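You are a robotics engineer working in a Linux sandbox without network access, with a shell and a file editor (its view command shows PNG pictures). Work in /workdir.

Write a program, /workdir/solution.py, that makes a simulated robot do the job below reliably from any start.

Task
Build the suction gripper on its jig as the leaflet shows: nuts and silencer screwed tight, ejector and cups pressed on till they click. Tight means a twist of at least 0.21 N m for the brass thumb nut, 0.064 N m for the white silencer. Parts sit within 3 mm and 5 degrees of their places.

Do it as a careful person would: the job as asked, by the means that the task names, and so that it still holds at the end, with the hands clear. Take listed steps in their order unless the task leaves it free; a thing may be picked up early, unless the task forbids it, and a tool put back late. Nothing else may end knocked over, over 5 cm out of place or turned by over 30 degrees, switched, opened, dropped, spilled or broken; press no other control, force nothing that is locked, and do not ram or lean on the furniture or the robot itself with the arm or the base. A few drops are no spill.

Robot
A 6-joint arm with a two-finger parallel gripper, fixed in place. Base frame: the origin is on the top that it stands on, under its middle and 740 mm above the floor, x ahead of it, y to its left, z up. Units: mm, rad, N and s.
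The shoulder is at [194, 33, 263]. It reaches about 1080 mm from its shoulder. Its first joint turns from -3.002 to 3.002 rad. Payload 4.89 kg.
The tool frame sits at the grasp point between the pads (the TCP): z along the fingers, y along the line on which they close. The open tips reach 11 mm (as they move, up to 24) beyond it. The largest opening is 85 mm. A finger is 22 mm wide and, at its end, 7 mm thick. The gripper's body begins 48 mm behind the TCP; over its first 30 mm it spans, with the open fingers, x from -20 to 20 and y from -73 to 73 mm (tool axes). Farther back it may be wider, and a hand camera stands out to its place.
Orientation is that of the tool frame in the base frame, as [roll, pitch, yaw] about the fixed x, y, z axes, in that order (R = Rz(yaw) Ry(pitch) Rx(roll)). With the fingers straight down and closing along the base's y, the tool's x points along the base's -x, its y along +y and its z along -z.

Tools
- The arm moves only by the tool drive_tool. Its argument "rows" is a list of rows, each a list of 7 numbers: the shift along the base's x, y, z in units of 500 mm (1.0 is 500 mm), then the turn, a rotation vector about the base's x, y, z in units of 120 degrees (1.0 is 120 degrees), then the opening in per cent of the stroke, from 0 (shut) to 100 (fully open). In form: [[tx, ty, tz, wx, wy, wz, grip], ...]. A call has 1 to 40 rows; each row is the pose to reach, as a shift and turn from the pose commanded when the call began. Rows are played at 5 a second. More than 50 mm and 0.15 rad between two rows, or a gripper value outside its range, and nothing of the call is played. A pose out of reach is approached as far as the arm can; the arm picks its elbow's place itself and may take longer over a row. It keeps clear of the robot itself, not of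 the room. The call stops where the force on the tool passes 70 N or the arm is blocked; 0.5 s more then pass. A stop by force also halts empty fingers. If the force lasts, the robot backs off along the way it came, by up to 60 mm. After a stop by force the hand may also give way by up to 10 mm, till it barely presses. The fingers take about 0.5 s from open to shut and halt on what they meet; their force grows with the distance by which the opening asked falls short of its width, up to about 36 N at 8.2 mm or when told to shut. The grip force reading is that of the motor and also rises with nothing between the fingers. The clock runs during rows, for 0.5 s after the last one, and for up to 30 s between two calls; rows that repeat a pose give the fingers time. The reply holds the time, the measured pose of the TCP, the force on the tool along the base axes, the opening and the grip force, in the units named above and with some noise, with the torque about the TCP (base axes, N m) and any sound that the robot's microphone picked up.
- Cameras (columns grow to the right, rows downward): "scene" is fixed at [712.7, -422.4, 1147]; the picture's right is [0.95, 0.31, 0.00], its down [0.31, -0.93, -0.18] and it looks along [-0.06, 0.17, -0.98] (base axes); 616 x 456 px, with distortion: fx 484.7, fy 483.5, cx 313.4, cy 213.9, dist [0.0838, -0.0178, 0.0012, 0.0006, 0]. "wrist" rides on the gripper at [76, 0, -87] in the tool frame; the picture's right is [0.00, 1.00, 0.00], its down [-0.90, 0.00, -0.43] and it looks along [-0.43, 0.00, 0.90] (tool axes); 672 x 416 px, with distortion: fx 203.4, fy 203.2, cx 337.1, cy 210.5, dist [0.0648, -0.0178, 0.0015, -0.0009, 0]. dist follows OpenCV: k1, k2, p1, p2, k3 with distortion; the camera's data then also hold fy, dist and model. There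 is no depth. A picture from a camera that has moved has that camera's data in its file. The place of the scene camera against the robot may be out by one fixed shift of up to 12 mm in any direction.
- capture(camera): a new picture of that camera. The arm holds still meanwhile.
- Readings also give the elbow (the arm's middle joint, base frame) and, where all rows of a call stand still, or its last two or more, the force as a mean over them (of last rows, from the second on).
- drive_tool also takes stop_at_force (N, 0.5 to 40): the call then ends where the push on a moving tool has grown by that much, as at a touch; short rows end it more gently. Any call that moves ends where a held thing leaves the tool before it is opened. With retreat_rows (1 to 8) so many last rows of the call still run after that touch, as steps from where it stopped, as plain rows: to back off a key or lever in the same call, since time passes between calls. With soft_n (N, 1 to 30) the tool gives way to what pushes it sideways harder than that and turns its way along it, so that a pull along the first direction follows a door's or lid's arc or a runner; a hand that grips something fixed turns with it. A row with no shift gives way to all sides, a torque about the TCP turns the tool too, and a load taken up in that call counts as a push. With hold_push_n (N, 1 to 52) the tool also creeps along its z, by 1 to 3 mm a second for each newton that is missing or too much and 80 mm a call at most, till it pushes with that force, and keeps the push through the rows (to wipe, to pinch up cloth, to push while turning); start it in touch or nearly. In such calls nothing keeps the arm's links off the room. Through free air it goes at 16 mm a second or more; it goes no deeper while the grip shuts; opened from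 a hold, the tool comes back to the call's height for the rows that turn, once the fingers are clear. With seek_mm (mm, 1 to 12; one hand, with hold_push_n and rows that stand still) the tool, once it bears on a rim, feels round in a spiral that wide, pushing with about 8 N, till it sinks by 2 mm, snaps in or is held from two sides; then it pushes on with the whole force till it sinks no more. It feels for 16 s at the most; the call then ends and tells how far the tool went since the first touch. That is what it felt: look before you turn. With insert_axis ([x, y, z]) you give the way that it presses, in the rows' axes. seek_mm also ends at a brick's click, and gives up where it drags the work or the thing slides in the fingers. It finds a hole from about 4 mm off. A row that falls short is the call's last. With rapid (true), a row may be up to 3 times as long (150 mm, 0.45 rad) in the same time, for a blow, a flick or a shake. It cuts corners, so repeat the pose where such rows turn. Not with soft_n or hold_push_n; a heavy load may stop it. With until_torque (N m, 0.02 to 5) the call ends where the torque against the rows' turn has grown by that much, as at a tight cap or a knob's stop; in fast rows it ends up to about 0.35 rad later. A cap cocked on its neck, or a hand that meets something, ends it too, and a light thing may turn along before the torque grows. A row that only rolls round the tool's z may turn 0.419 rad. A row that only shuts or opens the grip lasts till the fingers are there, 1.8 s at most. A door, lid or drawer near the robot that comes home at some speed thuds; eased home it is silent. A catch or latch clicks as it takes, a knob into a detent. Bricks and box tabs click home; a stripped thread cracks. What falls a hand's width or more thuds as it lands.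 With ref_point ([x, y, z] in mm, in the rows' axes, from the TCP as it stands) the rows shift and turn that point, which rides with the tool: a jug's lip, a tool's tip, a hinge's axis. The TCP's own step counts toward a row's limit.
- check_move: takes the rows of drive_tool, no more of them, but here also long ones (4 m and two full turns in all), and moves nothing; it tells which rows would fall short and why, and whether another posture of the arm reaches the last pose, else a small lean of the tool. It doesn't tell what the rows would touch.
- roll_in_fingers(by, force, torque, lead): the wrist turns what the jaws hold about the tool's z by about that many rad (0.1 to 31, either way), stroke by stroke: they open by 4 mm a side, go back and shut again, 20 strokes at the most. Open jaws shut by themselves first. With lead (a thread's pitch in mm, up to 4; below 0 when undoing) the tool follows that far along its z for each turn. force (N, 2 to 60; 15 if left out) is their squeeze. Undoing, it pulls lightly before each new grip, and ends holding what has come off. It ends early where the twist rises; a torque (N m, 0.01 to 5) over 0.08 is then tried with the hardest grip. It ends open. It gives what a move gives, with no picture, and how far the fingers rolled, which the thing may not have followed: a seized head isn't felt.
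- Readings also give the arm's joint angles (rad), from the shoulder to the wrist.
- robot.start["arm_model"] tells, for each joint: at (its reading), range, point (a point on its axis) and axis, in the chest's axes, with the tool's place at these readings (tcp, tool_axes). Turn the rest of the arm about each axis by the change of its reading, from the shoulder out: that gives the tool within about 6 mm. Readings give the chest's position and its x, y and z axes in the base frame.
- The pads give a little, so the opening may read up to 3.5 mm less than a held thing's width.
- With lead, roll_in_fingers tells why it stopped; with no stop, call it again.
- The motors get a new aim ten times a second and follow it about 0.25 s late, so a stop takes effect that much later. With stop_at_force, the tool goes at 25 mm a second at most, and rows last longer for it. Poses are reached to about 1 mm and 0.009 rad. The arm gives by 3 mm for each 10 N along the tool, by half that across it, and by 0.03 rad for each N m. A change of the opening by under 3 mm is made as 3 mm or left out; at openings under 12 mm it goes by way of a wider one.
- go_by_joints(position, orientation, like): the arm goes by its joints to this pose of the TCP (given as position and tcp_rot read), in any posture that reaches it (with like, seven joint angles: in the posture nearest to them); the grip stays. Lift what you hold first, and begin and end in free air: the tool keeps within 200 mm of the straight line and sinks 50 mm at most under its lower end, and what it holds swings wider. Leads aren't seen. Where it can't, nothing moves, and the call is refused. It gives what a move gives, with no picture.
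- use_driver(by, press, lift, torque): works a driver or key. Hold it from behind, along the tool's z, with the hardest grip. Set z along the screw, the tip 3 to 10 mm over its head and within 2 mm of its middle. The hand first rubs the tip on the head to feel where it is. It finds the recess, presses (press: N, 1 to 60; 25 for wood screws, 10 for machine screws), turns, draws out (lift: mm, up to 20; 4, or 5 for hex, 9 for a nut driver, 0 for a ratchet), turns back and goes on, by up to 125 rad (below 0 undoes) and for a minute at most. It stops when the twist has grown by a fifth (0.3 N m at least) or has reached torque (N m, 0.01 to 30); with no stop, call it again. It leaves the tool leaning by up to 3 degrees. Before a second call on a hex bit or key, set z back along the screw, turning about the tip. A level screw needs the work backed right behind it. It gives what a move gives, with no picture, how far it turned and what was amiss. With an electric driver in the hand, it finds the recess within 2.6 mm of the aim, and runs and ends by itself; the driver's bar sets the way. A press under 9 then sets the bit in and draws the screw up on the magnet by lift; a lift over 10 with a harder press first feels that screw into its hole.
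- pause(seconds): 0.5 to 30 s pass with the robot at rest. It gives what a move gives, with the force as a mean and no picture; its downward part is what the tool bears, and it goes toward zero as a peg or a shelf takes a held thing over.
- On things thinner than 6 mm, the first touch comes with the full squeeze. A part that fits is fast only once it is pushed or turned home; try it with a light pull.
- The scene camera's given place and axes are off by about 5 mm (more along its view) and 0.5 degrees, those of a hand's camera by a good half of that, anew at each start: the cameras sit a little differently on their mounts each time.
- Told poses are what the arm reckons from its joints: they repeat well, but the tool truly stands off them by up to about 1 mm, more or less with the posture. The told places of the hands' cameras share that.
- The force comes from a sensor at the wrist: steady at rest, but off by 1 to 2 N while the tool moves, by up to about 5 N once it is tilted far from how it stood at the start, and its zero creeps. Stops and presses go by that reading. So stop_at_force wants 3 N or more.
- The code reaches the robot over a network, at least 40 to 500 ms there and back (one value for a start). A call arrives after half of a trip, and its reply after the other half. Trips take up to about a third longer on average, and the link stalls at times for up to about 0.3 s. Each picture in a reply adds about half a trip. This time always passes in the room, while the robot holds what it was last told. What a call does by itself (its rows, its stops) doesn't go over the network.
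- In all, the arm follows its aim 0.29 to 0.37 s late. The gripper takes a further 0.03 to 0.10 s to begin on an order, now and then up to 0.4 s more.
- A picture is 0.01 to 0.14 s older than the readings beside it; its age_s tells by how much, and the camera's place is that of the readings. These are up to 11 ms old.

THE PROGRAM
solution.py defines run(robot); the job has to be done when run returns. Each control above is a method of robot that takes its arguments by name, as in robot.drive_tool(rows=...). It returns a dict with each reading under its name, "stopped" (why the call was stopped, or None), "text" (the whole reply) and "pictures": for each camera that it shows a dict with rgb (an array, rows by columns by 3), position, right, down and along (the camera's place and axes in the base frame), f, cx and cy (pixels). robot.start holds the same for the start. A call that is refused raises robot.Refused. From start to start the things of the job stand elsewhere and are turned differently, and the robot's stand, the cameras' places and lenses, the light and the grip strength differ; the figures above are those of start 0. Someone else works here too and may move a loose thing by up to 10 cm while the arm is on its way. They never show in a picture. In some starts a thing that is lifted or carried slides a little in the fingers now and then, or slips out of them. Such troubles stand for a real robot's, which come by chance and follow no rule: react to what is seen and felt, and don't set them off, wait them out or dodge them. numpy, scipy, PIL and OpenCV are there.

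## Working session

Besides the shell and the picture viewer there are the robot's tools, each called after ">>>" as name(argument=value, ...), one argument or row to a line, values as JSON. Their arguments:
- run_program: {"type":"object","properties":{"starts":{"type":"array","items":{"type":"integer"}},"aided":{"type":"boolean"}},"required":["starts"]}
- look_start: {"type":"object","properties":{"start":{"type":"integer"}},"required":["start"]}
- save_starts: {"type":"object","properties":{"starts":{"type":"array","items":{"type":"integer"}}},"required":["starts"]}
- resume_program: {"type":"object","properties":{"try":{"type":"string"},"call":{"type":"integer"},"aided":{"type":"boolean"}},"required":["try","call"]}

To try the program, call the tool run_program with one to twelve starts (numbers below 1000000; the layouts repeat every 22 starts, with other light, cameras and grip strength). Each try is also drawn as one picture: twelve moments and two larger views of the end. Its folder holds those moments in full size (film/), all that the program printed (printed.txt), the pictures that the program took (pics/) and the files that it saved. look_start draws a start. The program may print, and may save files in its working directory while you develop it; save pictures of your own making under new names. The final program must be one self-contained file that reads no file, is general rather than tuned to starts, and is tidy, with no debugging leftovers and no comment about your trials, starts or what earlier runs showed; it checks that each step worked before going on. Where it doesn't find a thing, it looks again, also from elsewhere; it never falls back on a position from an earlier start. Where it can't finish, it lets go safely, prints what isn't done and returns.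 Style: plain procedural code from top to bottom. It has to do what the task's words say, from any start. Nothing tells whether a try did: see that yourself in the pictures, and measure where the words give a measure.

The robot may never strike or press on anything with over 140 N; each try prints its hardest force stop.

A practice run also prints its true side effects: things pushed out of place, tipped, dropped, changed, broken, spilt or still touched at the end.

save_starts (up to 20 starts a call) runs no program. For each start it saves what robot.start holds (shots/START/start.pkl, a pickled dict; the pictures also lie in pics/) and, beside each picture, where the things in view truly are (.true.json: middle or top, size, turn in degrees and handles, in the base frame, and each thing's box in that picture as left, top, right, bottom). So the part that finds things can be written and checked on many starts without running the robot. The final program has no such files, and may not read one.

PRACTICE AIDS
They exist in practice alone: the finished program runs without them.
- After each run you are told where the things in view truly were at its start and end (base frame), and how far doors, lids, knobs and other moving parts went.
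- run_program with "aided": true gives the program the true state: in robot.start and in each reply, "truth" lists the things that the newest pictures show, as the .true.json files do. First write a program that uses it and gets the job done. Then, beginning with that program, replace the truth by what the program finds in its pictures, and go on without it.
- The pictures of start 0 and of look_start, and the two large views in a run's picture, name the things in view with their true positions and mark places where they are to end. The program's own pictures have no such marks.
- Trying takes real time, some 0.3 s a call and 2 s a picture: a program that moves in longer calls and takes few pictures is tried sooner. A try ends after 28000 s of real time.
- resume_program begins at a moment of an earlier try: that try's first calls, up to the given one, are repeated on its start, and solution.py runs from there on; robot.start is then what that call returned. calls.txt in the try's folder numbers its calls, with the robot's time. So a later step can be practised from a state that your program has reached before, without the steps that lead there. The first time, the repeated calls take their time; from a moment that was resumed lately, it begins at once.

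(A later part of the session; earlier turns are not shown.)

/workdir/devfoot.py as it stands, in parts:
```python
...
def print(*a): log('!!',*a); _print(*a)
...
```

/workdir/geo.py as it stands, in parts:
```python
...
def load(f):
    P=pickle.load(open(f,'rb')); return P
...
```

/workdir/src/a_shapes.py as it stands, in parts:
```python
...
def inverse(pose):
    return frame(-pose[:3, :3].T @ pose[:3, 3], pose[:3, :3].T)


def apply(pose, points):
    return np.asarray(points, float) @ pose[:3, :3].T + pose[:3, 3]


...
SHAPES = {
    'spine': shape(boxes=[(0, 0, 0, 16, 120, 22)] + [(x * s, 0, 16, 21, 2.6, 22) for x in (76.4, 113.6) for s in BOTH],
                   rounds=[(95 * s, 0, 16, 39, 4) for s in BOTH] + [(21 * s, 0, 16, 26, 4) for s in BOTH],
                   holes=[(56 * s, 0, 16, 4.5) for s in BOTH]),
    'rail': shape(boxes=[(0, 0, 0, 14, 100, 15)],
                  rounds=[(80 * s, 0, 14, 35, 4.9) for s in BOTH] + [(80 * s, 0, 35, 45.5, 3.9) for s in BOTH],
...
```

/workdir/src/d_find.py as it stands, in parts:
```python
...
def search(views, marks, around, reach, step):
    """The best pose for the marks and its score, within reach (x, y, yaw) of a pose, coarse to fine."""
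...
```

View /workdir/v/chk.png

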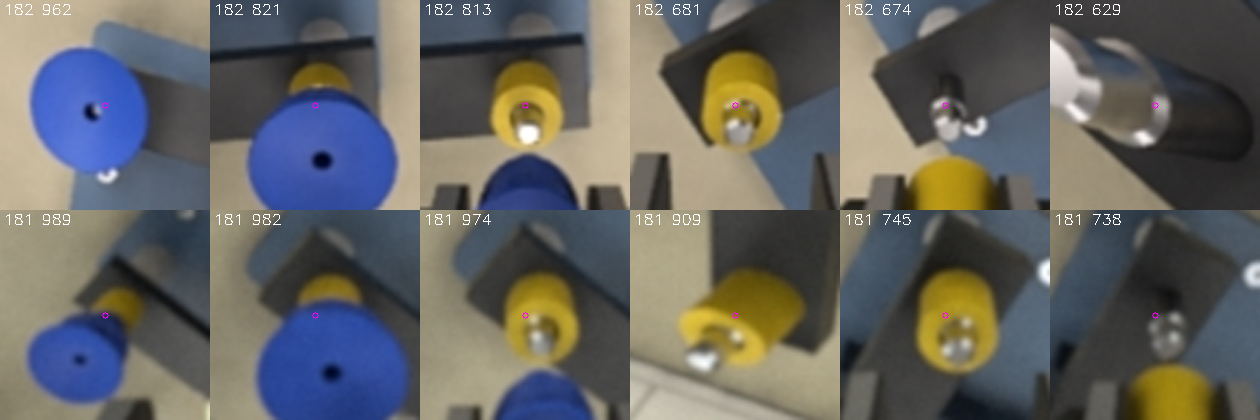

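>>> run_program(
  starts=[191,192,193,195,196,197,198,199,202,216],
)

```text
start 191: the program ran to its end; ended at 1729 s after 1141 calls; force stops 0; side effects: sg buffer0 on the floor; picture: runs/051_start191/film.png
truly, at the start (base frame, mm): gripper spine middle [334.0, 150.0, 20.0], turned 34.0 degrees; black cup rail middle [139.0, 339.0, 23.0], turned 49.0 degrees; yellow buffer sleeve middle [311.0, 426.0, 21.0], turned -73.0 degrees; yellow buffer sleeve middle [679.0, 473.0, 11.0], turned 56.0 degrees; black cup rail middle [125.0, 241.0, 23.0], turned 42.0 degrees; yellow buffer sleeve middle [547.0, 638.0, 19.0], turned -10.0 degrees; yellow buffer sleeve middle [552.0, 775.0, 11.0], turned -87.0 degrees; brass thumb nut middle [453.0, 690.0, 8.0], turned 14.0 degrees; blue suction cup middle [834.0, 632.0, 17.0], turned -121.0 degrees; blue suction cup middle [404.0, 519.0, 27.0], turned -99.0 degrees; brass thumb nut middle [530.0, 587.0, 16.0], turned 81.0 degrees; blue suction cup middle [750.0, 545.0, 17.0], turned 75.0 degrees; blue suction cup middle [330.0, 603.0, 17.0], turned 142.0 degrees; red vacuum ejector middle [40.0, 177.0, 13.0], turned 41.0 degrees; white silencer middle [598.0, 592.0, 19.0], turned 35.0 degrees
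truly, at the end (base frame, mm): gripper spine middle [360.0, 417.0, 60.0], turned 45.0 degrees; black cup rail middle [428.0, 484.0, 79.0], turned 45.0 degrees; yellow buffer sleeve middle [1517.0, -181.0, -729.0], turned -111.0 degrees; yellow buffer sleeve middle [349.0, 293.0, 81.0], turned 57.0 degrees; black cup rail middle [293.0, 350.0, 79.0], turned 44.0 degrees; yellow buffer sleeve middle [236.0, 407.0, 81.0], turned -25.0 degrees; yellow buffer sleeve middle [485.0, 427.0, 81.0], turned -98.0 degrees; brass thumb nut middle [428.0, 484.0, 78.0], turned -32.0 degrees; blue suction cup middle [596.0, 352.0, 17.0], turned -122.0 degrees; blue suction cup middle [-22.0, 458.0, 17.0], turned -69.0 degrees; brass thumb nut middle [293.0, 350.0, 78.0], turned 48.0 degrees; blue suction cup middle [750.0, 545.0, 17.0], turned 75.0 degrees; blue suction cup middle [330.0, 603.0, 17.0], turned 142.0 degrees; red vacuum ejector middle [360.0, 417.0, 69.0], turned 45.0 degrees; white silencer middle [360.0, 417.0, 91.0], turned -17.0 degrees
Trying again: the spine has left the fingers.
Trying again: no loose sleeve is to be found.
Trying again: no loose sleeve is to be found.
Trying again: no loose sleeve is to be found.
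Giving up: no loose sleeve is to be found.
Giving up: the arm was stopped on its way: out of reach.
Not done: 1 x sleeve not fitted, 4 x cup not fitted.

start 192: the program ran to its end; ended at 1734 s after 1034 calls; force stops 0; side effects: none; picture: runs/051_start192/film.png
truly, at the start (base frame, mm): gripper spine middle [204.0, -496.0, 20.0], turned 5.0 degrees; black cup rail middle [253.0, -301.0, 23.0], turned -175.0 degrees; yellow buffer sleeve middle [306.0, -342.0, 10.0], turned -100.0 degrees; yellow buffer sleeve middle [480.0, -273.0, 21.0], turned 159.0 degrees; black cup rail middle [179.0, -237.0, 23.0], turned 5.0 degrees; yellow buffer sleeve middle [568.0, -487.0, 11.0], turned -86.0 degrees; yellow buffer sleeve middle [944.0, -266.0, 11.0], turned -50.0 degrees; brass thumb nut middle [701.0, -174.0, 8.0], turned -86.0 degrees; blue suction cup middle [454.0, -386.0, 27.0], turned -76.0 degrees; blue suction cup middle [452.0, -179.0, 17.0], turned 113.0 degrees; brass thumb nut middle [773.0, -331.0, 16.0], turned 80.0 degrees; blue suction cup middle [618.0, -172.0, 17.0], turned 92.0 degrees; blue suction cup middle [1002.0, -377.0, 17.0], turned 106.0 degrees; red vacuum ejector middle [96.0, -280.0, 13.0], turned 4.0 degrees; white silencer middle [772.0, -255.0, 19.0], turned -133.0 degrees; leaflet middle [456.0, -21.0, 133.0], turned 4.0 degrees
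truly, at the end (base frame, mm): gripper spine middle [450.0, -310.0, 60.0], turned 0.0 degrees; black cup rail middle [355.0, -309.0, 79.0], turned 179.0 degrees; yellow buffer sleeve middle [545.0, -231.0, 81.0], turned -130.0 degrees; yellow buffer sleeve middle [354.0, -389.0, 81.0], turned 112.0 degrees; black cup rail middle [545.0, -310.0, 79.0], turned 0.0 degrees; yellow buffer sleeve middle [357.0, -229.0, 81.0], turned -79.0 degrees; brass thumb nut middle [545.0, -311.0, 78.0], turned -133.0 degrees; blue suction cup middle [356.0, -229.0, 109.0], turned -77.0 degrees; blue suction cup middle [545.0, -230.0, 109.0], turned 113.0 degrees; brass thumb nut middle [355.0, -309.0, 78.0], turned 17.0 degrees; blue suction cup middle [545.0, -390.0, 109.0], turned 78.0 degrees; blue suction cup middle [355.0, -389.0, 109.0], turned 61.0 degrees; red vacuum ejector middle [450.0, -310.0, 69.0], turned 0.0 degrees; white silencer middle [450.0, -310.0, 91.0], turned 21.0 degrees; leaflet middle [455.0, -20.0, 133.0], turned 3.0 degrees
Trying again: the fingers did not close on the sleeve.
The gripper is built.

start 193: the program ran to its end; ended at 1821 s after 1012 calls; force stops 0; side effects: none; picture: runs/051_start193/film.png
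truly, at the start (base frame, mm): gripper spine middle [305.0, -301.0, 20.0], turned -8.0 degrees; black cup rail middle [361.0, -100.0, 23.0], turned 6.0 degrees; yellow buffer sleeve middle [741.0, -359.0, 11.0], turned -132.0 degrees; yellow buffer sleeve middle [875.0, -357.0, 11.0], turned -160.0 degrees; black cup rail middle [276.0, -138.0, 23.0], turned -2.0 degrees; yellow buffer sleeve middle [725.0, -99.0, 19.0], turned 29.0 degrees; yellow buffer sleeve middle [867.0, -245.0, 19.0], turned 74.0 degrees; brass thumb nut middle [1023.0, -124.0, 8.0], turned 39.0 degrees; blue suction cup middle [480.0, -311.0, 17.0], turned 109.0 degrees; blue suction cup middle [648.0, -279.0, 17.0], turned -15.0 degrees; brass thumb nut middle [857.0, -180.0, 16.0], turned 17.0 degrees; blue suction cup middle [764.0, -40.0, 17.0], turned -114.0 degrees; blue suction cup middle [833.0, -60.0, 17.0], turned -12.0 degrees; red vacuum ejector middle [181.0, -65.0, 13.0], turned 6.0 degrees; white silencer middle [653.0, -349.0, 11.0], turned 92.0 degrees
truly, at the end (base frame, mm): gripper spine middle [550.0, -160.0, 60.0], turned 0.0 degrees; black cup rail middle [645.0, -160.0, 79.0], turned 0.0 degrees; yellow buffer sleeve middle [644.0, -239.0, 81.0], turned -131.0 degrees; yellow buffer sleeve middle [645.0, -80.0, 81.0], turned -145.0 degrees; black cup rail middle [455.0, -160.0, 79.0], turned 0.0 degrees; yellow buffer sleeve middle [455.0, -239.0, 81.0], turned -2.0 degrees; yellow buffer sleeve middle [455.0, -79.0, 81.0], turned 60.0 degrees; brass thumb nut middle [455.0, -160.0, 78.0], turned -24.0 degrees; blue suction cup middle [455.0, -80.0, 109.0], turned 125.0 degrees; blue suction cup middle [645.0, -240.0, 109.0], turned -17.0 degrees; brass thumb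 nut middle [645.0, -160.0, 78.0], turned -18.0 degrees; blue suction cup middle [645.0, -80.0, 109.0], turned -113.0 degrees; blue suction cup middle [455.0, -240.0, 109.0], turned -42.0 degrees; red vacuum ejector middle [550.0, -160.0, 69.0], turned -180.0 degrees; white silencer middle [550.0, -160.0, 91.0], turned -26.0 degrees; leaflet middle [656.0, 136.0, 133.0], turned 8.0 degrees
Trying again: the rail does not go in.
Trying again: the silencer has left the fingers.
The gripper is built.

start 195: the program ran to its end; ended at 2134 s after 1445 calls; force stops 0; side effects: none; picture: runs/051_start195/film.png
truly, at the start (base frame, mm): gripper spine middle [502.0, -158.0, 20.0], turned 59.0 degrees; black cup rail middle [432.0, 97.0, 23.0], turned -135.0 degrees; yellow buffer sleeve middle [794.0, 126.0, 11.0], turned -126.0 degrees; yellow buffer sleeve middle [669.0, 50.0, 10.0], turned -137.0 degrees; black cup rail middle [417.0, 6.0, 23.0], turned 57.0 degrees; yellow buffer sleeve middle [856.0, 139.0, 11.0], turned -28.0 degrees; yellow buffer sleeve middle [764.0, 187.0, 21.0], turned 95.0 degrees; brass thumb nut middle [688.0, 186.0, 18.0], turned 3.0 degrees; blue suction cup middle [969.0, 540.0, 17.0], turned 83.0 degrees; blue suction cup middle [566.0, 194.0, 27.0], turned -57.0 degrees; brass thumb nut middle [760.0, 552.0, 8.0], turned 119.0 degrees; blue suction cup middle [938.0, 357.0, 25.0], turned 30.0 degrees; blue suction cup middle [915.0, 219.0, 17.0], turned -157.0 degrees; red vacuum ejector middle [324.0, -104.0, 13.0], turned 52.0 degrees; white silencer middle [762.0, 44.0, 11.0], turned -101.0 degrees
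truly, at the end (base frame, mm): gripper spine middle [608.0, 169.0, 60.0], turned 45.0 degrees; black cup rail middle [675.0, 236.0, 79.0], turned -135.0 degrees; yellow buffer sleeve middle [597.0, 47.0, 81.0], turned -142.0 degrees; black cup rail middle [540.0, 103.0, 79.0], turned 45.0 degrees; yellow buffer sleeve middle [484.0, 159.0, 81.0], turned 8.0 degrees; yellow buffer sleeve middle [620.0, 292.0, 81.0], turned 122.0 degrees; brass thumb nut middle [540.0, 103.0, 78.0], turned -59.0 degrees; blue suction cup middle [483.0, 159.0, 109.0], turned 39.0 degrees; blue suction cup middle [732.0, 179.0, 109.0], turned -62.0 degrees; brass thumb nut middle [675.0, 236.0, 78.0], turned 74.0 degrees; blue suction cup middle [596.0, 46.0, 109.0], turned 30.0 degrees; blue suction cup middle [619.0, 293.0, 109.0], turned -142.0 degrees; red vacuum ejector middle [608.0, 169.0, 69.0], turned 45.0 degrees; white silencer middle [608.0, 169.0, 91.0], turned -19.0 degrees; leaflet middle [312.0, 331.0, 133.0], turned 39.0 degrees
Trying again: the rail has left the fingers.
Trying again: the rail has left the fingers.
Trying again: the rail has left the fingers.
Trying again: the ejector has left the fingers.
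The gripper is built.

start 196: the program ran to its end; ended at 1972 s after 982 calls; force stops 0; side effects: none; picture: runs/051_start196/film.png
truly, at the start (base frame, mm): gripper spine middle [412.0, -296.0, 20.0], turned 51.0 degrees; black cup rail middle [368.0, -44.0, 23.0], turned -133.0 degrees; yellow buffer sleeve middle [641.0, 369.0, 11.0], turned -36.0 degrees; yellow buffer sleeve middle [985.0, 336.0, 11.0], turned -142.0 degrees; black cup rail middle [291.0, -152.0, 23.0], turned 24.0 degrees; yellow buffer sleeve middle [756.0, 133.0, 19.0], turned 113.0 degrees; yellow buffer sleeve middle [791.0, 319.0, 19.0], turned 139.0 degrees; brass thumb nut middle [577.0, -146.0, 8.0], turned -78.0 degrees; blue suction cup middle [782.0, 1.0, 17.0], turned -62.0 degrees; blue suction cup middle [616.0, -53.0, 17.0], turned -62.0 degrees; brass thumb nut middle [899.0, 130.0, 8.0], turned 150.0 degrees; blue suction cup middle [529.0, 96.0, 27.0], turned -97.0 degrees; blue suction cup middle [711.0, 216.0, 25.0], turned -105.0 degrees; red vacuum ejector middle [490.0, -310.0, 13.0], turned 47.0 degrees; white silencer middle [848.0, 32.0, 11.0], turned -80.0 degrees; parts board middle [780.0, 225.0, 10.0], turned 44.0 degrees
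truly, at the end (base frame, mm): gripper spine middle [537.0, 28.0, 60.0], turned 45.0 degrees; black cup rail middle [469.0, -38.0, 79.0], turned -136.0 degrees; yellow buffer sleeve middle [660.0, 38.0, 81.0], turned -67.0 degrees; yellow buffer sleeve middle [414.0, 19.0, 81.0], turned 171.0 degrees; black cup rail middle [605.0, 95.0, 79.0], turned 44.0 degrees; yellow buffer sleeve middle [526.0, -95.0, 81.0], turned 83.0 degrees; yellow buffer sleeve middle [550.0, 152.0, 81.0], turned 124.0 degrees; brass thumb nut middle [605.0, 95.0, 78.0], turned -80.0 degrees; blue suction cup middle [525.0, -95.0, 109.0], turned -78.0 degrees; blue suction cup middle [413.0, 19.0, 109.0], turned -64.0 degrees; brass thumb nut middle [470.0, -39.0, 78.0], turned 89.0 degrees; blue suction cup middle [661.0, 38.0, 109.0], turned -99.0 degrees; blue suction cup middle [549.0, 152.0, 109.0], turned -105.0 degrees; red vacuum ejector middle [537.0, 28.0, 69.0], turned 45.0 degrees; white silencer middle [537.0, 28.0, 91.0], turned 55.0 degrees; leaflet middle [351.0, 299.0, 133.0], turned 48.0 degrees
The gripper is built.

start 197: the program ran to its end; ended at 1596 s after 841 calls; force stops 0; side effects: none; picture: runs/051_start197/film.png
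truly, at the start (base frame, mm): gripper spine middle [396.0, -129.0, 20.0], turned 161.0 degrees; black cup rail middle [418.0, 117.0, 23.0], turned -9.0 degrees; yellow buffer sleeve middle [614.0, -134.0, 11.0], turned -13.0 degrees; yellow buffer sleeve middle [1076.0, 147.0, 11.0], turned -8.0 degrees; black cup rail middle [319.0, 185.0, 23.0], turned -22.0 degrees; yellow buffer sleeve middle [786.0, -154.0, 11.0], turned 27.0 degrees; yellow buffer sleeve middle [838.0, -14.0, 19.0], turned -16.0 degrees; brass thumb nut middle [820.0, 159.0, 8.0], turned 143.0 degrees; blue suction cup middle [538.0, -1.0, 27.0], turned -126.0 degrees; blue suction cup middle [615.0, 86.0, 27.0], turned -86.0 degrees; brass thumb nut middle [718.0, -158.0, 8.0], turned 136.0 degrees; blue suction cup middle [1014.0, -106.0, 25.0], turned -108.0 degrees; blue suction cup middle [951.0, 18.0, 25.0], turned -132.0 degrees; red vacuum ejector middle [186.0, 106.0, 13.0], turned 29.0 degrees; white silencer middle [760.0, -30.0, 11.0], turned -170.0 degrees
truly, at the end (base frame, mm): gripper spine middle [600.0, 40.0, 60.0], turned 180.0 degrees; black cup rail middle [695.0, 40.0, 79.0], turned 0.0 degrees; yellow buffer sleeve middle [504.0, -39.0, 81.0], turned -13.0 degrees; yellow buffer sleeve middle [695.0, 120.0, 81.0], turned 52.0 degrees; black cup rail middle [505.0, 41.0, 79.0], turned -1.0 degrees; yellow buffer sleeve middle [694.0, -40.0, 81.0], turned 20.0 degrees; yellow buffer sleeve middle [505.0, 121.0, 81.0], turned -15.0 degrees; brass thumb nut middle [695.0, 40.0, 78.0], turned 94.0 degrees; blue suction cup middle [505.0, 121.0, 109.0], turned -92.0 degrees; blue suction cup middle [504.0, -39.0, 109.0], turned -97.0 degrees; brass thumb nut middle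 [505.0, 41.0, 78.0], turned 119.0 degrees; blue suction cup middle [695.0, 120.0, 109.0], turned 85.0 degrees; blue suction cup middle [694.0, -40.0, 109.0], turned -151.0 degrees; red vacuum ejector middle [600.0, 40.0, 69.0], turned 0.0 degrees; white silencer middle [600.0, 40.0, 91.0], turned -35.0 degrees; leaflet middle [692.0, 315.0, 133.0], turned -7.0 degrees
The gripper is built.

start 198: the program ran to its end; ended at 1735 s after 1039 calls; force stops 0; side effects: none; picture: runs/051_start198/film.png
truly, at the start (base frame, mm): gripper spine middle [269.0, -267.0, 20.0], turned 6.0 degrees; black cup rail middle [411.0, -86.0, 23.0], turned 155.0 degrees; yellow buffer sleeve middle [903.0, -221.0, 19.0], turned 70.0 degrees; yellow buffer sleeve middle [1065.0, -18.0, 11.0], turned 21.0 degrees; black cup rail middle [311.0, -90.0, 23.0], turned 4.0 degrees; yellow buffer sleeve middle [789.0, -69.0, 19.0], turned -149.0 degrees; yellow buffer sleeve middle [874.0, -284.0, 11.0], turned 61.0 degrees; brass thumb nut middle [706.0, 6.0, 10.0], turned -165.0 degrees; blue suction cup middle [528.0, 35.0, 17.0], turned 173.0 degrees; blue suction cup middle [934.0, 45.0, 17.0], turned 80.0 degrees; brass thumb nut middle [814.0, 26.0, 8.0], turned 91.0 degrees; blue suction cup middle [830.0, -143.0, 25.0], turned 153.0 degrees; blue suction cup middle [688.0, -287.0, 17.0], turned 25.0 degrees; red vacuum ejector middle [197.0, -116.0, 13.0], turned 25.0 degrees; white silencer middle [857.0, -7.0, 11.0], turned 122.0 degrees
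truly, at the end (base frame, mm): gripper spine middle [600.0, -110.0, 60.0], turned 0.0 degrees; black cup rail middle [505.0, -109.0, 79.0], turned 180.0 degrees; yellow buffer sleeve middle [504.0, -189.0, 81.0], turned 53.0 degrees; yellow buffer sleeve middle [694.0, -190.0, 81.0], turned 27.0 degrees; black cup rail middle [695.0, -110.0, 79.0], turned -180.0 degrees; yellow buffer sleeve middle [504.0, -29.0, 81.0], turned -148.0 degrees; yellow buffer sleeve middle [695.0, -31.0, 81.0], turned 74.0 degrees; brass thumb nut middle [505.0, -110.0, 78.0], turned 66.0 degrees; blue suction cup middle [505.0, -29.0, 109.0], turned 155.0 degrees; blue suction cup middle [695.0, -30.0, 109.0], turned 66.0 degrees; brass thumb nut middle [695.0, -110.0, 78.0], turned 43.0 degrees; blue suction cup middle [695.0, -190.0, 109.0], turned 140.0 degrees; blue suction cup middle [504.0, -189.0, 109.0], turned 22.0 degrees; red vacuum ejector middle [600.0, -110.0, 69.0], turned 180.0 degrees; white silencer middle [600.0, -110.0, 91.0], turned 78.0 degrees; leaflet middle [623.0, 176.0, 133.0], turned 0.0 degrees
Trying again: the spine has left the fingers.
Trying again: the spine does not go in.
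Trying again: the rail has left the fingers.
The gripper is built.

start 199: the program ran to its end; ended at 1512 s after 965 calls; force stops 0; side effects: none; picture: runs/051_start199/film.png
truly, at the start (base frame, mm): gripper spine middle [258.0, -500.0, 20.0], turned -179.0 degrees; black cup rail middle [339.0, -270.0, 23.0], turned -43.0 degrees; yellow buffer sleeve middle [483.0, -402.0, 21.0], turned -8.0 degrees; yellow buffer sleeve middle [451.0, -203.0, 11.0], turned 21.0 degrees; black cup rail middle [198.0, -290.0, 23.0], turned -5.0 degrees; yellow buffer sleeve middle [993.0, -466.0, 11.0], turned 135.0 degrees; yellow buffer sleeve middle [685.0, -234.0, 11.0], turned 65.0 degrees; brass thumb nut middle [419.0, -401.0, 18.0], turned 118.0 degrees; blue suction cup middle [678.0, -299.0, 25.0], turned -34.0 degrees; blue suction cup middle [849.0, -225.0, 17.0], turned -77.0 degrees; brass thumb nut middle [784.0, -554.0, 8.0], turned -131.0 degrees; blue suction cup middle [989.0, -287.0, 17.0], turned 144.0 degrees; blue suction cup middle [780.0, -385.0, 25.0], turned -32.0 degrees; red vacuum ejector middle [479.0, -561.0, 13.0], turned 3.0 degrees; white silencer middle [768.0, -253.0, 11.0], turned -29.0 degrees; leaflet middle [472.0, -41.0, 133.0], turned -5.0 degrees
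truly, at the end (base frame, mm): gripper spine middle [500.0, -360.0, 60.0], turned 180.0 degrees; black cup rail middle [595.0, -360.0, 79.0], turned 0.0 degrees; yellow buffer sleeve middle [406.0, -279.0, 81.0], turned -21.0 degrees; black cup rail middle [405.0, -359.0, 79.0], turned -1.0 degrees; yellow buffer sleeve middle [404.0, -439.0, 81.0], turned 90.0 degrees; yellow buffer sleeve middle [595.0, -281.0, 81.0], turned 50.0 degrees; brass thumb nut middle [595.0, -361.0, 78.0], turned 109.0 degrees; blue suction cup middle [406.0, -279.0, 109.0], turned -47.0 degrees; blue suction cup middle [594.0, -440.0, 109.0], turned -106.0 degrees; brass thumb nut middle [405.0, -359.0, 78.0], turned -179.0 degrees; blue suction cup middle [404.0, -439.0, 109.0], turned 98.0 degrees; blue suction cup middle [595.0, -280.0, 109.0], turned -29.0 degrees; red vacuum ejector middle [500.0, -360.0, 69.0], turned -1.0 degrees; white silencer middle [500.0, -360.0, 91.0], turned -115.0 degrees; leaflet middle [472.0, -40.0, 133.0], turned -4.0 degrees
The gripper is built.

start 202: the program ran to its end; ended at 1842 s after 1058 calls; force stops 0; side effects: none; picture: runs/051_start202/film.png
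truly, at the start (base frame, mm): gripper spine middle [278.0, -471.0, 20.0], turned 7.0 degrees; black cup rail middle [364.0, -248.0, 23.0], turned 154.0 degrees; yellow buffer sleeve middle [517.0, -221.0, 21.0], turned 92.0 degrees; yellow buffer sleeve middle [674.0, -273.0, 21.0], turned 142.0 degrees; black cup rail middle [275.0, -295.0, 23.0], turned 0.0 degrees; yellow buffer sleeve middle [884.0, -527.0, 11.0], turned -148.0 degrees; yellow buffer sleeve middle [800.0, -450.0, 19.0], turned 14.0 degrees; brass thumb nut middle [820.0, -397.0, 16.0], turned 11.0 degrees; blue suction cup middle [603.0, -386.0, 27.0], turned -88.0 degrees; blue suction cup middle [852.0, -160.0, 17.0], turned -10.0 degrees; brass thumb nut middle [525.0, -366.0, 18.0], turned -39.0 degrees; blue suction cup middle [953.0, -320.0, 25.0], turned 162.0 degrees; blue suction cup middle [941.0, -139.0, 17.0], turned 170.0 degrees; red vacuum ejector middle [210.0, -330.0, 13.0], turned 120.0 degrees; white silencer middle [747.0, -394.0, 19.0], turned 17.0 degrees; leaflet middle [458.0, 5.0, 133.0], turned 7.0 degrees
truly, at the end (base frame, mm): gripper spine middle [550.0, -310.0, 60.0], turned 0.0 degrees; black cup rail middle [645.0, -309.0, 79.0], turned -180.0 degrees; yellow buffer sleeve middle [454.0, -231.0, 81.0], turned 127.0 degrees; black cup rail middle [455.0, -310.0, 79.0], turned 0.0 degrees; yellow buffer sleeve middle [455.0, -390.0, 81.0], turned -164.0 degrees; yellow buffer sleeve middle [644.0, -230.0, 81.0], turned 15.0 degrees; brass thumb nut middle [645.0, -309.0, 78.0], turned -21.0 degrees; blue suction cup middle [454.0, -230.0, 109.0], turned -74.0 degrees; blue suction cup middle [645.0, -389.0, 109.0], turned -41.0 degrees; brass thumb nut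 middle [455.0, -311.0, 78.0], turned -86.0 degrees; blue suction cup middle [455.0, -390.0, 109.0], turned 133.0 degrees; blue suction cup middle [644.0, -229.0, 109.0], turned 154.0 degrees; red vacuum ejector middle [550.0, -310.0, 69.0], turned -180.0 degrees; white silencer middle [550.0, -310.0, 91.0], turned -79.0 degrees; leaflet middle [457.0, 7.0, 133.0], turned 7.0 degrees
Trying again: the silencer is not where it was.
The gripper is built.

start 216: the program ran to its end; ended at 1871 s after 949 calls; force stops 0; side effects: none; picture: runs/051_start216/film.png
truly, at the start (base frame, mm): gripper spine middle [253.0, -233.0, 20.0], turned 9.0 degrees; black cup rail middle [375.0, -53.0, 23.0], turned -6.0 degrees; yellow buffer sleeve middle [899.0, -272.0, 11.0], turned 132.0 degrees; yellow buffer sleeve middle [688.0, -7.0, 11.0], turned 21.0 degrees; black cup rail middle [579.0, -237.0, 23.0], turned 92.0 degrees; yellow buffer sleeve middle [961.0, -268.0, 11.0], turned -98.0 degrees; yellow buffer sleeve middle [772.0, -265.0, 11.0], turned -2.0 degrees; brass thumb nut middle [812.0, 107.0, 8.0], turned -154.0 degrees; blue suction cup middle [900.0, -108.0, 25.0], turned 34.0 degrees; blue suction cup middle [749.0, 82.0, 17.0], turned 167.0 degrees; brass thumb nut middle [720.0, -269.0, 8.0], turned -155.0 degrees; blue suction cup middle [695.0, -153.0, 17.0], turned 45.0 degrees; blue suction cup middle [858.0, -275.0, 17.0], turned -167.0 degrees; red vacuum ejector middle [307.0, -116.0, 13.0], turned -91.0 degrees; white silencer middle [979.0, -190.0, 19.0], turned -15.0 degrees; leaflet middle [478.0, 194.0, 133.0], turned -6.0 degrees
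truly, at the end (base frame, mm): gripper spine middle [550.0, -60.0, 60.0], turned 0.0 degrees; black cup rail middle [455.0, -59.0, 79.0], turned 179.0 degrees; yellow buffer sleeve middle [456.0, 21.0, 81.0], turned 147.0 degrees; yellow buffer sleeve middle [644.0, 20.0, 81.0], turned 5.0 degrees; black cup rail middle [645.0, -60.0, 79.0], turned -180.0 degrees; yellow buffer sleeve middle [645.0, -140.0, 81.0], turned -98.0 degrees; yellow buffer sleeve middle [454.0, -140.0, 81.0], turned -3.0 degrees; brass thumb nut middle [645.0, -60.0, 78.0], turned 159.0 degrees; blue suction cup middle [645.0, -140.0, 109.0], turned 20.0 degrees; blue suction cup middle [454.0, -139.0, 109.0], turned 136.0 degrees; brass thumb nut middle [455.0, -60.0, 78.0], turned 172.0 degrees; blue suction cup middle [645.0, 20.0, 109.0], turned -8.0 degrees; blue suction cup middle [456.0, 21.0, 109.0], turned 146.0 degrees; red vacuum ejector middle [550.0, -60.0, 69.0], turned 0.0 degrees; white silencer middle [550.0, -60.0, 91.0], turned -75.0 degrees; leaflet middle [478.0, 194.0, 133.0], turned -6.0 degrees
The gripper is built.
```

View /workdir/runs/051_start191/film.png

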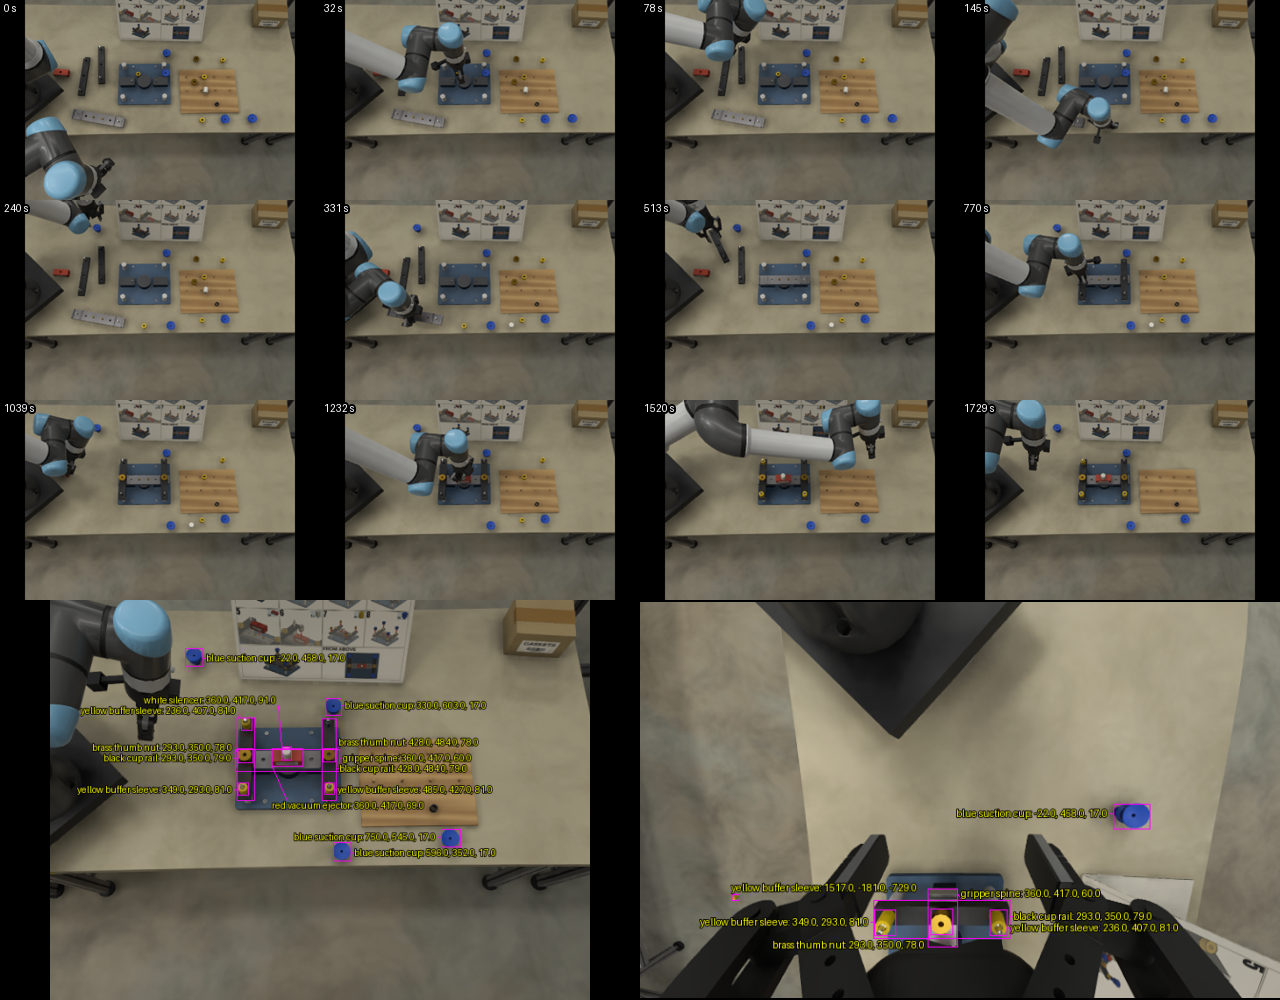

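```bash
cd /workdir; ls runs/051_start191/pics | grep png | sort -n | tr '\n' ' ' | sed 's/_wrist.png//g' | head -c 1500; echo; head -3 runs/051_start191/calls.txt; tail -12 runs/051_start191/calls.txt; cp solution.py sol_v050.py
```

```text
000_scene.png 000 001_scene.png 010 017 024 031 038 045 052 059 066 072 079 086 092 112 119 126 133 144 159 165 174 185 198 204 211 222 236 243 252 262 274 281 286 303 309 317 324 330 336 343 348 358 383 389 396 403 412 424 430 435 445 454 460 466 472 480 487 494 500 505 514 529 535 541 546 555 568 582 608 614 623 634 640 646 655 663 669 675 680 691 702 708 714 719 727 734 740 747 752 761 768 774 780 785 794 805 812 818 824 830 836 842 848 866 872 879 885 891 897 903 909 915 922 928 936 942 948 954 961 967 973 991 997 1003 1009 1015 1021 1027 1033 1039 1046 1052 1061 1067 1073 1079 1085 1091 1097 1115 1121 1127 1133 1139 1145 1151 1157 1164 1171 1177 
1 0.1 s capture
2 0.3 s check_move
3 2.3 s drive_tool
1130 1725.4 s check_move
1131 1725.5 s check_move
1132 1725.7 s check_move
1133 1726.0 s check_move
1134 1726.2 s check_move
1135 1726.4 s check_move
1136 1726.7 s check_move
1137 1726.8 s check_move
1138 1727.0 s check_move
1139 1727.3 s check_move
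1140 1727.5 s check_move
1141 1729.1 s drive_tool
```

```bash
cd /workdir; python3 - <<'E'
import cv2,numpy as np,json
ims=[]
for n in (336,343,348,358,383,389,396,403,412):
    f=f'runs/051_start191/pics/{n}_wrist'
    im=cv2.resize(cv2.imread(f+'.png'),(504,312),interpolation=cv2.INTER_AREA); j=json.load(open(f+'.json'))
    cv2.putText(im,f"{n} {np.round(j['position']).astype(int)}",(3,14),0,0.5,(0,255,255),1); ims.append(im)
cv2.imwrite('v/m.png',np.vstack([np.hstack(ims[i:i+3]) for i in (0,3,6)]))
E
awk '$1>=305 && $1<=372' runs/051_start191/calls.txt | awk '{printf "%s:%s:%s ", $1,$2,substr($4,1,3)}'
```

```text
305:394.3:dri 306:395.3:dri 307:395.5:cap 308:401.6:che 309:401.8:che 310:405.6:dri 311:406.6:dri 312:406.8:cap 313:408.1:dri 314:409.7:dri 315:411.3:dri 316:412.7:dri 317:412.9:che 318:413.1:che 319:415.3:dri 320:416.3:dri 321:416.4:cap 322:418.9:dri 323:420.9:dri 324:423.4:dri 325:425.9:dri 326:428.1:dri 327:430.5:dri 328:432.9:dri 329:435.3:dri 330:437.7:dri 331:440.2:dri 332:442.6:dri 333:445.1:dri 334:447.4:dri 335:449.7:dri 336:452.1:dri 337:454.4:dri 338:456.9:dri 339:459.3:dri 340:463.1:dri 341:464.7:dri 342:466.1:dri 343:467.1:dri 344:467.3:cap 345:467.8:che 346:467.9:che 347:468.1:che 348:470.9:dri 349:471.9:dri 350:472.0:cap 351:472.4:che 352:472.6:che 353:472.9:che 354:477.7:dri 355:479.5:dri 356:480.5:dri 357:480.7:cap 358:487.5:che 359:488.7:che 360:488.9:che 361:492.4:dri 362:493.3:dri 363:493.5:cap 364:494.9:dri 365:496.5:dri 366:498.1:dri 367:499.5:dri 368:500.4:che 369:500.6:che 370:502.6:dri 371:503.6:dri 372:503.8:cap 
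```

View /workdir/v/m.png

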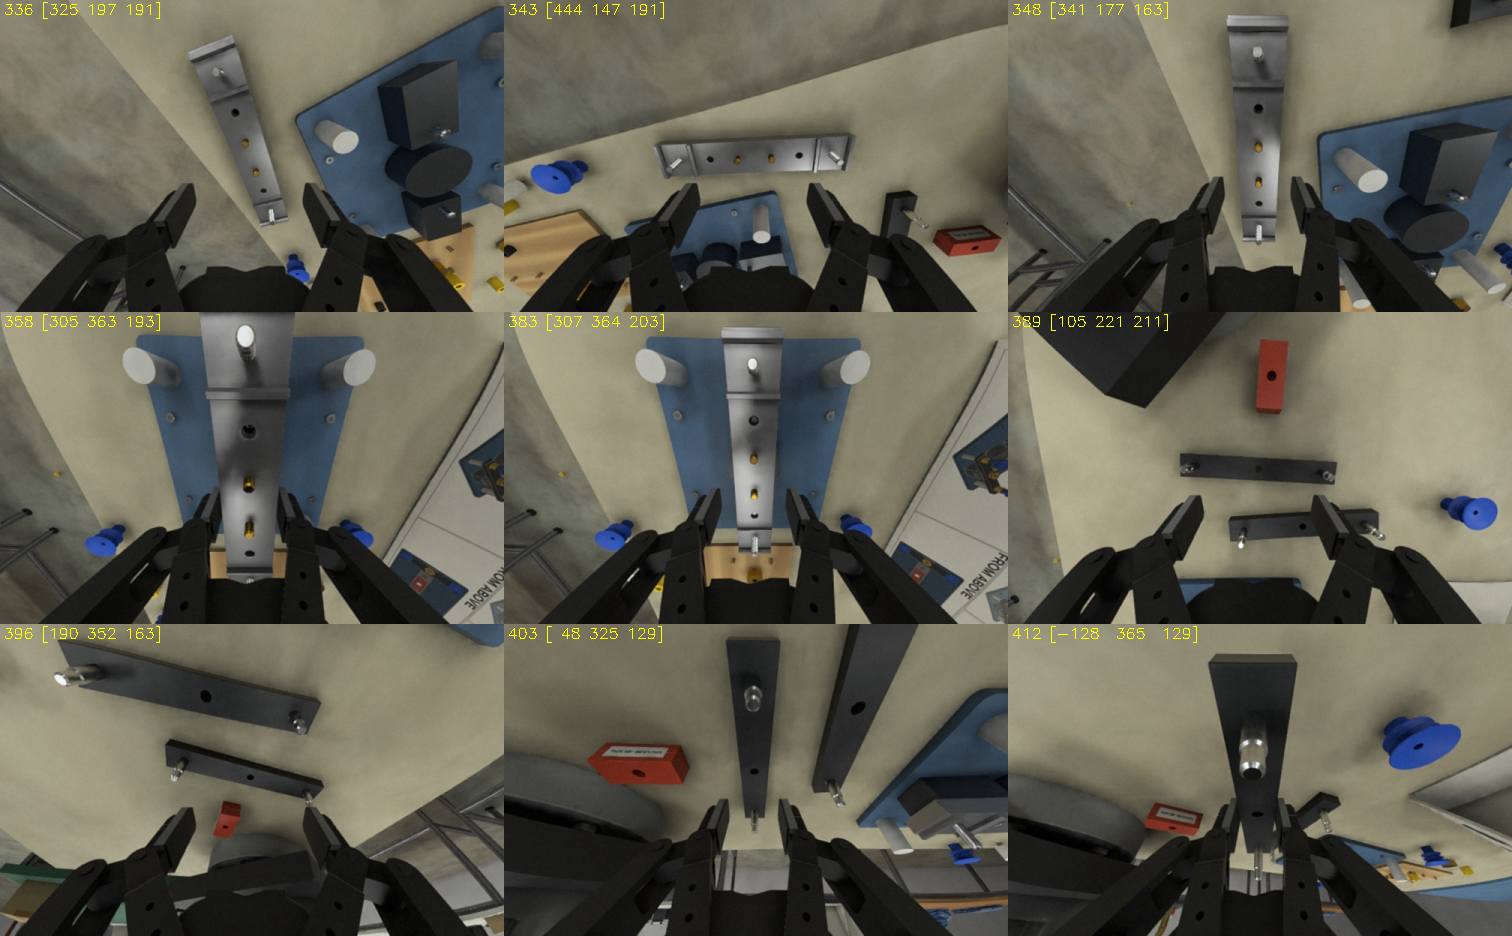

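```bash
cd /workdir; python3 - <<'E'
import cv2,numpy as np,json
ims=[]
for n in (281,286,303,309,317,324):
    f=f'runs/051_start191/pics/{n}_wrist'
    im=cv2.resize(cv2.imread(f+'.png'),(504,312),interpolation=cv2.INTER_AREA); j=json.load(open(f+'.json'))
    cv2.putText(im,f"{n} {np.round(j['position']).astype(int)}",(3,14),0,0.5,(0,255,255),1); ims.append(im)
cv2.imwrite('v/m.png',np.vstack([np.hstack(ims[i:i+3]) for i in (0,3)]))
E
awk '$1>=240 && $1<=305' runs/051_start191/calls.txt | awk '{printf "%s:%s:%s ", $1,$2,substr($4,1,3)}'
```

```text
240:304.8:che 241:308.4:dri 242:309.4:dri 243:309.5:cap 244:309.9:che 245:310.0:che 246:310.2:che 247:314.2:dri 248:315.2:dri 249:315.4:cap 250:321.3:che 251:321.5:che 252:323.3:dri 253:324.3:dri 254:324.5:cap 255:325.8:dri 256:326.8:dri 257:328.4:dri 258:330.0:dri 259:331.4:dri 260:331.7:che 261:331.9:che 262:333.9:dri 263:335.7:dri 264:337.7:dri 265:337.9:che 266:338.1:che 267:338.2:che 268:339.8:dri 269:340.9:dri 270:341.0:cap 271:341.4:che 272:341.6:che 273:341.8:che 274:346.0:dri 275:347.0:dri 276:347.1:cap 277:347.5:che 278:347.7:che 279:348.0:che 280:353.0:dri 281:355.8:dri 282:356.8:dri 283:356.9:cap 284:370.2:che 285:370.3:che 286:370.5:che 287:371.9:dri 288:372.9:dri 289:373.0:cap 290:373.4:che 291:373.6:che 292:373.8:che 293:377.8:dri 294:378.8:dri 295:378.9:cap 296:385.9:che 297:386.0:che 298:386.2:che 299:388.4:dri 300:389.4:dri 301:389.5:cap 302:389.9:che 303:390.1:che 304:390.3:che 305:394.3:dri 
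```

View /workdir/v/m.png

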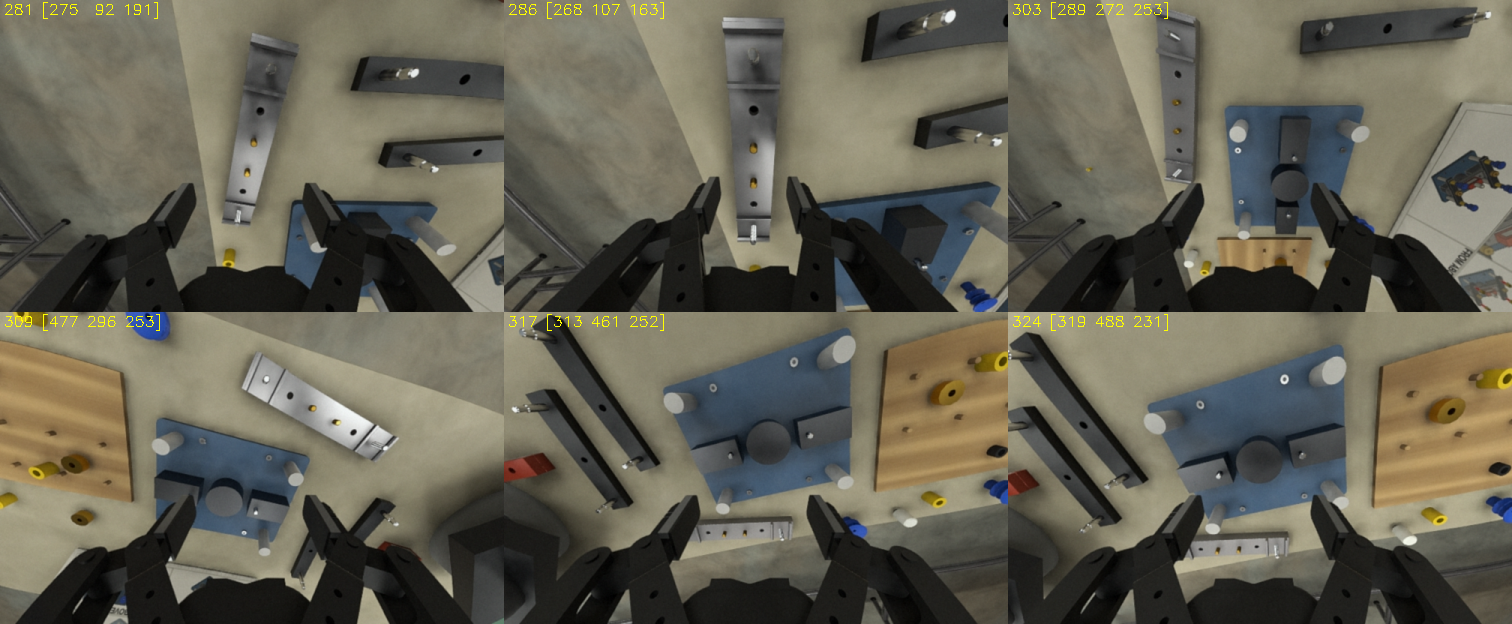

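```bash
cd /workdir; cat > sp.py <<'E'
import glob,re,pickle,numpy as np,cv2,sys
sys.path.insert(0,'.')
import sol_v050 as S
tiles=[]; alld=[]
for d in sorted(glob.glob('runs/04[168]_start*')):
    cks=sorted(glob.glob(d+'/ck_*.pkl'),key=lambda f:int(f.split('_')[-1][:-4]))
    if not cks: continue
    C=pickle.load(open(cks[0],'rb')); J=S.inverse(C['jig']); lay=int(d.split('start')[1])%22
    sp=S.apply(J,C['spots']); hull=cv2.convexHull(np.float32(sp[:,:2]).copy())
    put=[]
    for m in re.finditer(r'let go (\w+) \[([^\]]*)\]',open(d+'/log.txt').read()):
        p=S.apply(J,np.array(m[2].split(),float))
        if p[2]<35 or abs(p[0])>130 or abs(p[1])>110: put.append((m[1],p)); alld.append((p[0],p[1],cv2.pointPolygonTest(hull,(float(p[0]),float(p[1])),True)))
    if lay in [t[0] for t in tiles] or len(tiles)>=15: continue
    im=np.full((230,400,3),255,np.uint8); f=lambda p:(int(170+p[0]/3),int(140-p[1]/3))
    for s in sp: cv2.circle(im,f(s),1,(0,180,0),-1)
    for form,pose,c in [(S.JIG,C['jig'],(200,100,0)),(S.BOARD,C['board'],(0,100,200)),(S.LEAFLET_FOOT,C['leaflet'],(120,120,120)),(S.STAND,np.eye(4),(0,0,0))]+[(S.SHAPES[t['kind']],t['pose'],(160,0,160)) for t in C['things'] if t['score']>0.3]:
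        for p in S.apply(J@pose,form['points'][::2]):
            u,v=f(p)
            if 0<=u<400 and 0<=v<230: im[v,u]=c
    for k,p in put: cv2.circle(im,f(p),6,(0,0,255),2)
    cv2.putText(im,d[-3:]+f' L{lay}',(3,14),0,0.5,(0,0,0),1); tiles.append((lay,im))
ims=[t[1] for t in tiles]
cv2.imwrite('v/m.png',np.vstack([np.hstack(ims[i:i+3]) for i in range(0,15,3)]))
a=np.array(alld); print(len(a),'front(y<-140):',(a[:,1]<-140).mean(),'y<-170',(a[:,1]<-170).mean(),'depth<15',(a[:,2]<15).mean(), np.percentile(a[:,1],[0,5,25,50,75,100]))
E
python3 sp.py
```

```text
247 front(y<-140): 0.25101214574898784 y<-170 0.19838056680161945 depth<15 0.3562753036437247 [-240.34713965 -180.31562598 -140.35873951  119.66008929  209.56554336
  316.5339895 ]
```

View /workdir/v/m.png

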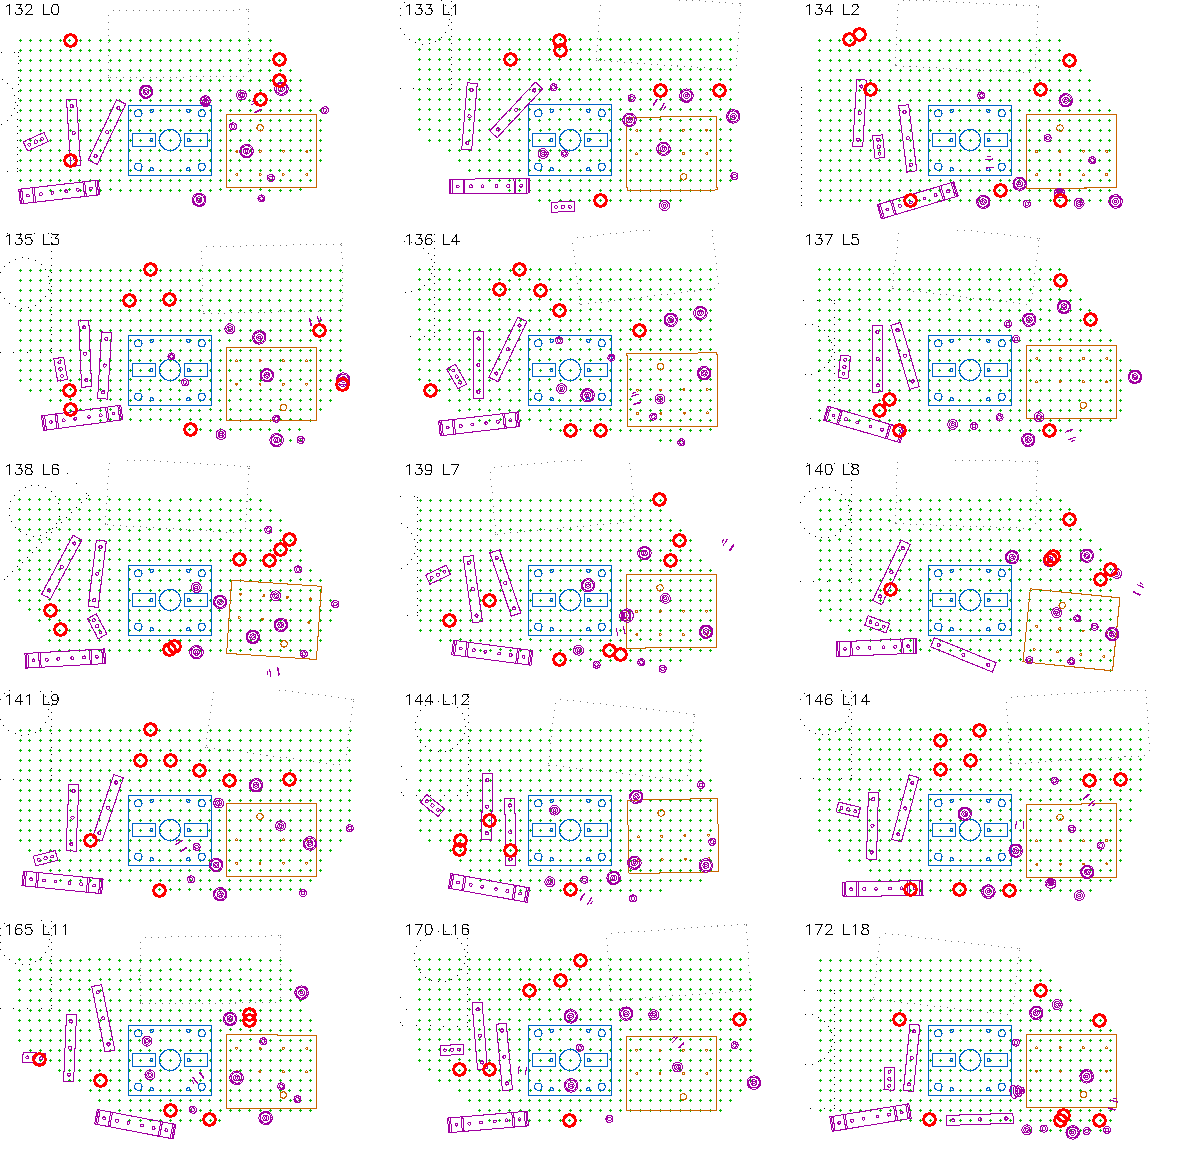

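```bash
cd /workdir; cat > sp2.py <<'E'
import glob,re,pickle,numpy as np,sys
import sol_v050 as S
for d in sorted(glob.glob('runs/03[6-9]_start*')+glob.glob('runs/04[0-8]_start*')):
    try: txt=open(d+'/log.txt').read()
    except: continue
    if 'thud' not in txt and 'no loose' not in txt: continue
    cks=sorted(glob.glob(d+'/ck_*.pkl'),key=lambda f:int(f.split('_')[-1][:-4]))
    if not cks: continue
    C=pickle.load(open(cks[0],'rb')); J=S.inverse(C['jig']); L=txt.split('\n')
    print('==',d, 'built' if 'is built' in txt else 'FAILED')
    last=None
    for i,l in enumerate(L):
        m=re.search(r' p\[([^\]]*)\]',l)
        if m: last=S.apply(J,np.array(m[1].split(','),float)).round()
        if 'thud' in l or 'left the fingers' in l or 'no loose' in l: print('   ',i,last,re.sub(r' +',' ',l)[-70:])
E
python3 sp2.py | head -70
```

```text
== runs/042_start155 FAILED
    204 [-81. -41.  88.] !! Trying again: the nut has left the fingers.
    392 [-89. -23. 174.] ] w0.0/22.4 heard: thud stopped in row 6: the held thing left the tool
    393 [-89. -23. 174.] !! Trying again: the rail has left the fingers.
== runs/046_start158 FAILED
    736 [-182. -139.  113.] /24.8 heard: thud, thud stopped in row 5: the held thing left the tool
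    737 [-182. -139.  113.] !! Trying again: the cup has left the fingers.
    738 [-182. -139.  113.] 450.7, 112.7] F[1.0, 0.1, 0.1] w46.0/0.0 heard: thud, thud, thud, thud
    937 [-267.   14.  128.] !! Trying again: no loose cup is to be found.
    996 [-267.   14.  129.] !! Trying again: no loose cup is to be found.
    1056 [-266.   15.  130.] !! Trying again: no loose cup is to be found.
    1057 [-266.   15.  130.] !! Giving up: no loose cup is to be found.
== runs/048_start173 built
    472 [-109.  -29.  148.] ] w0.0/33.6 heard: thud stopped in row 6: the held thing left the tool
    473 [-109.  -29.  148.] !! Trying again: the rail has left the fingers.
```

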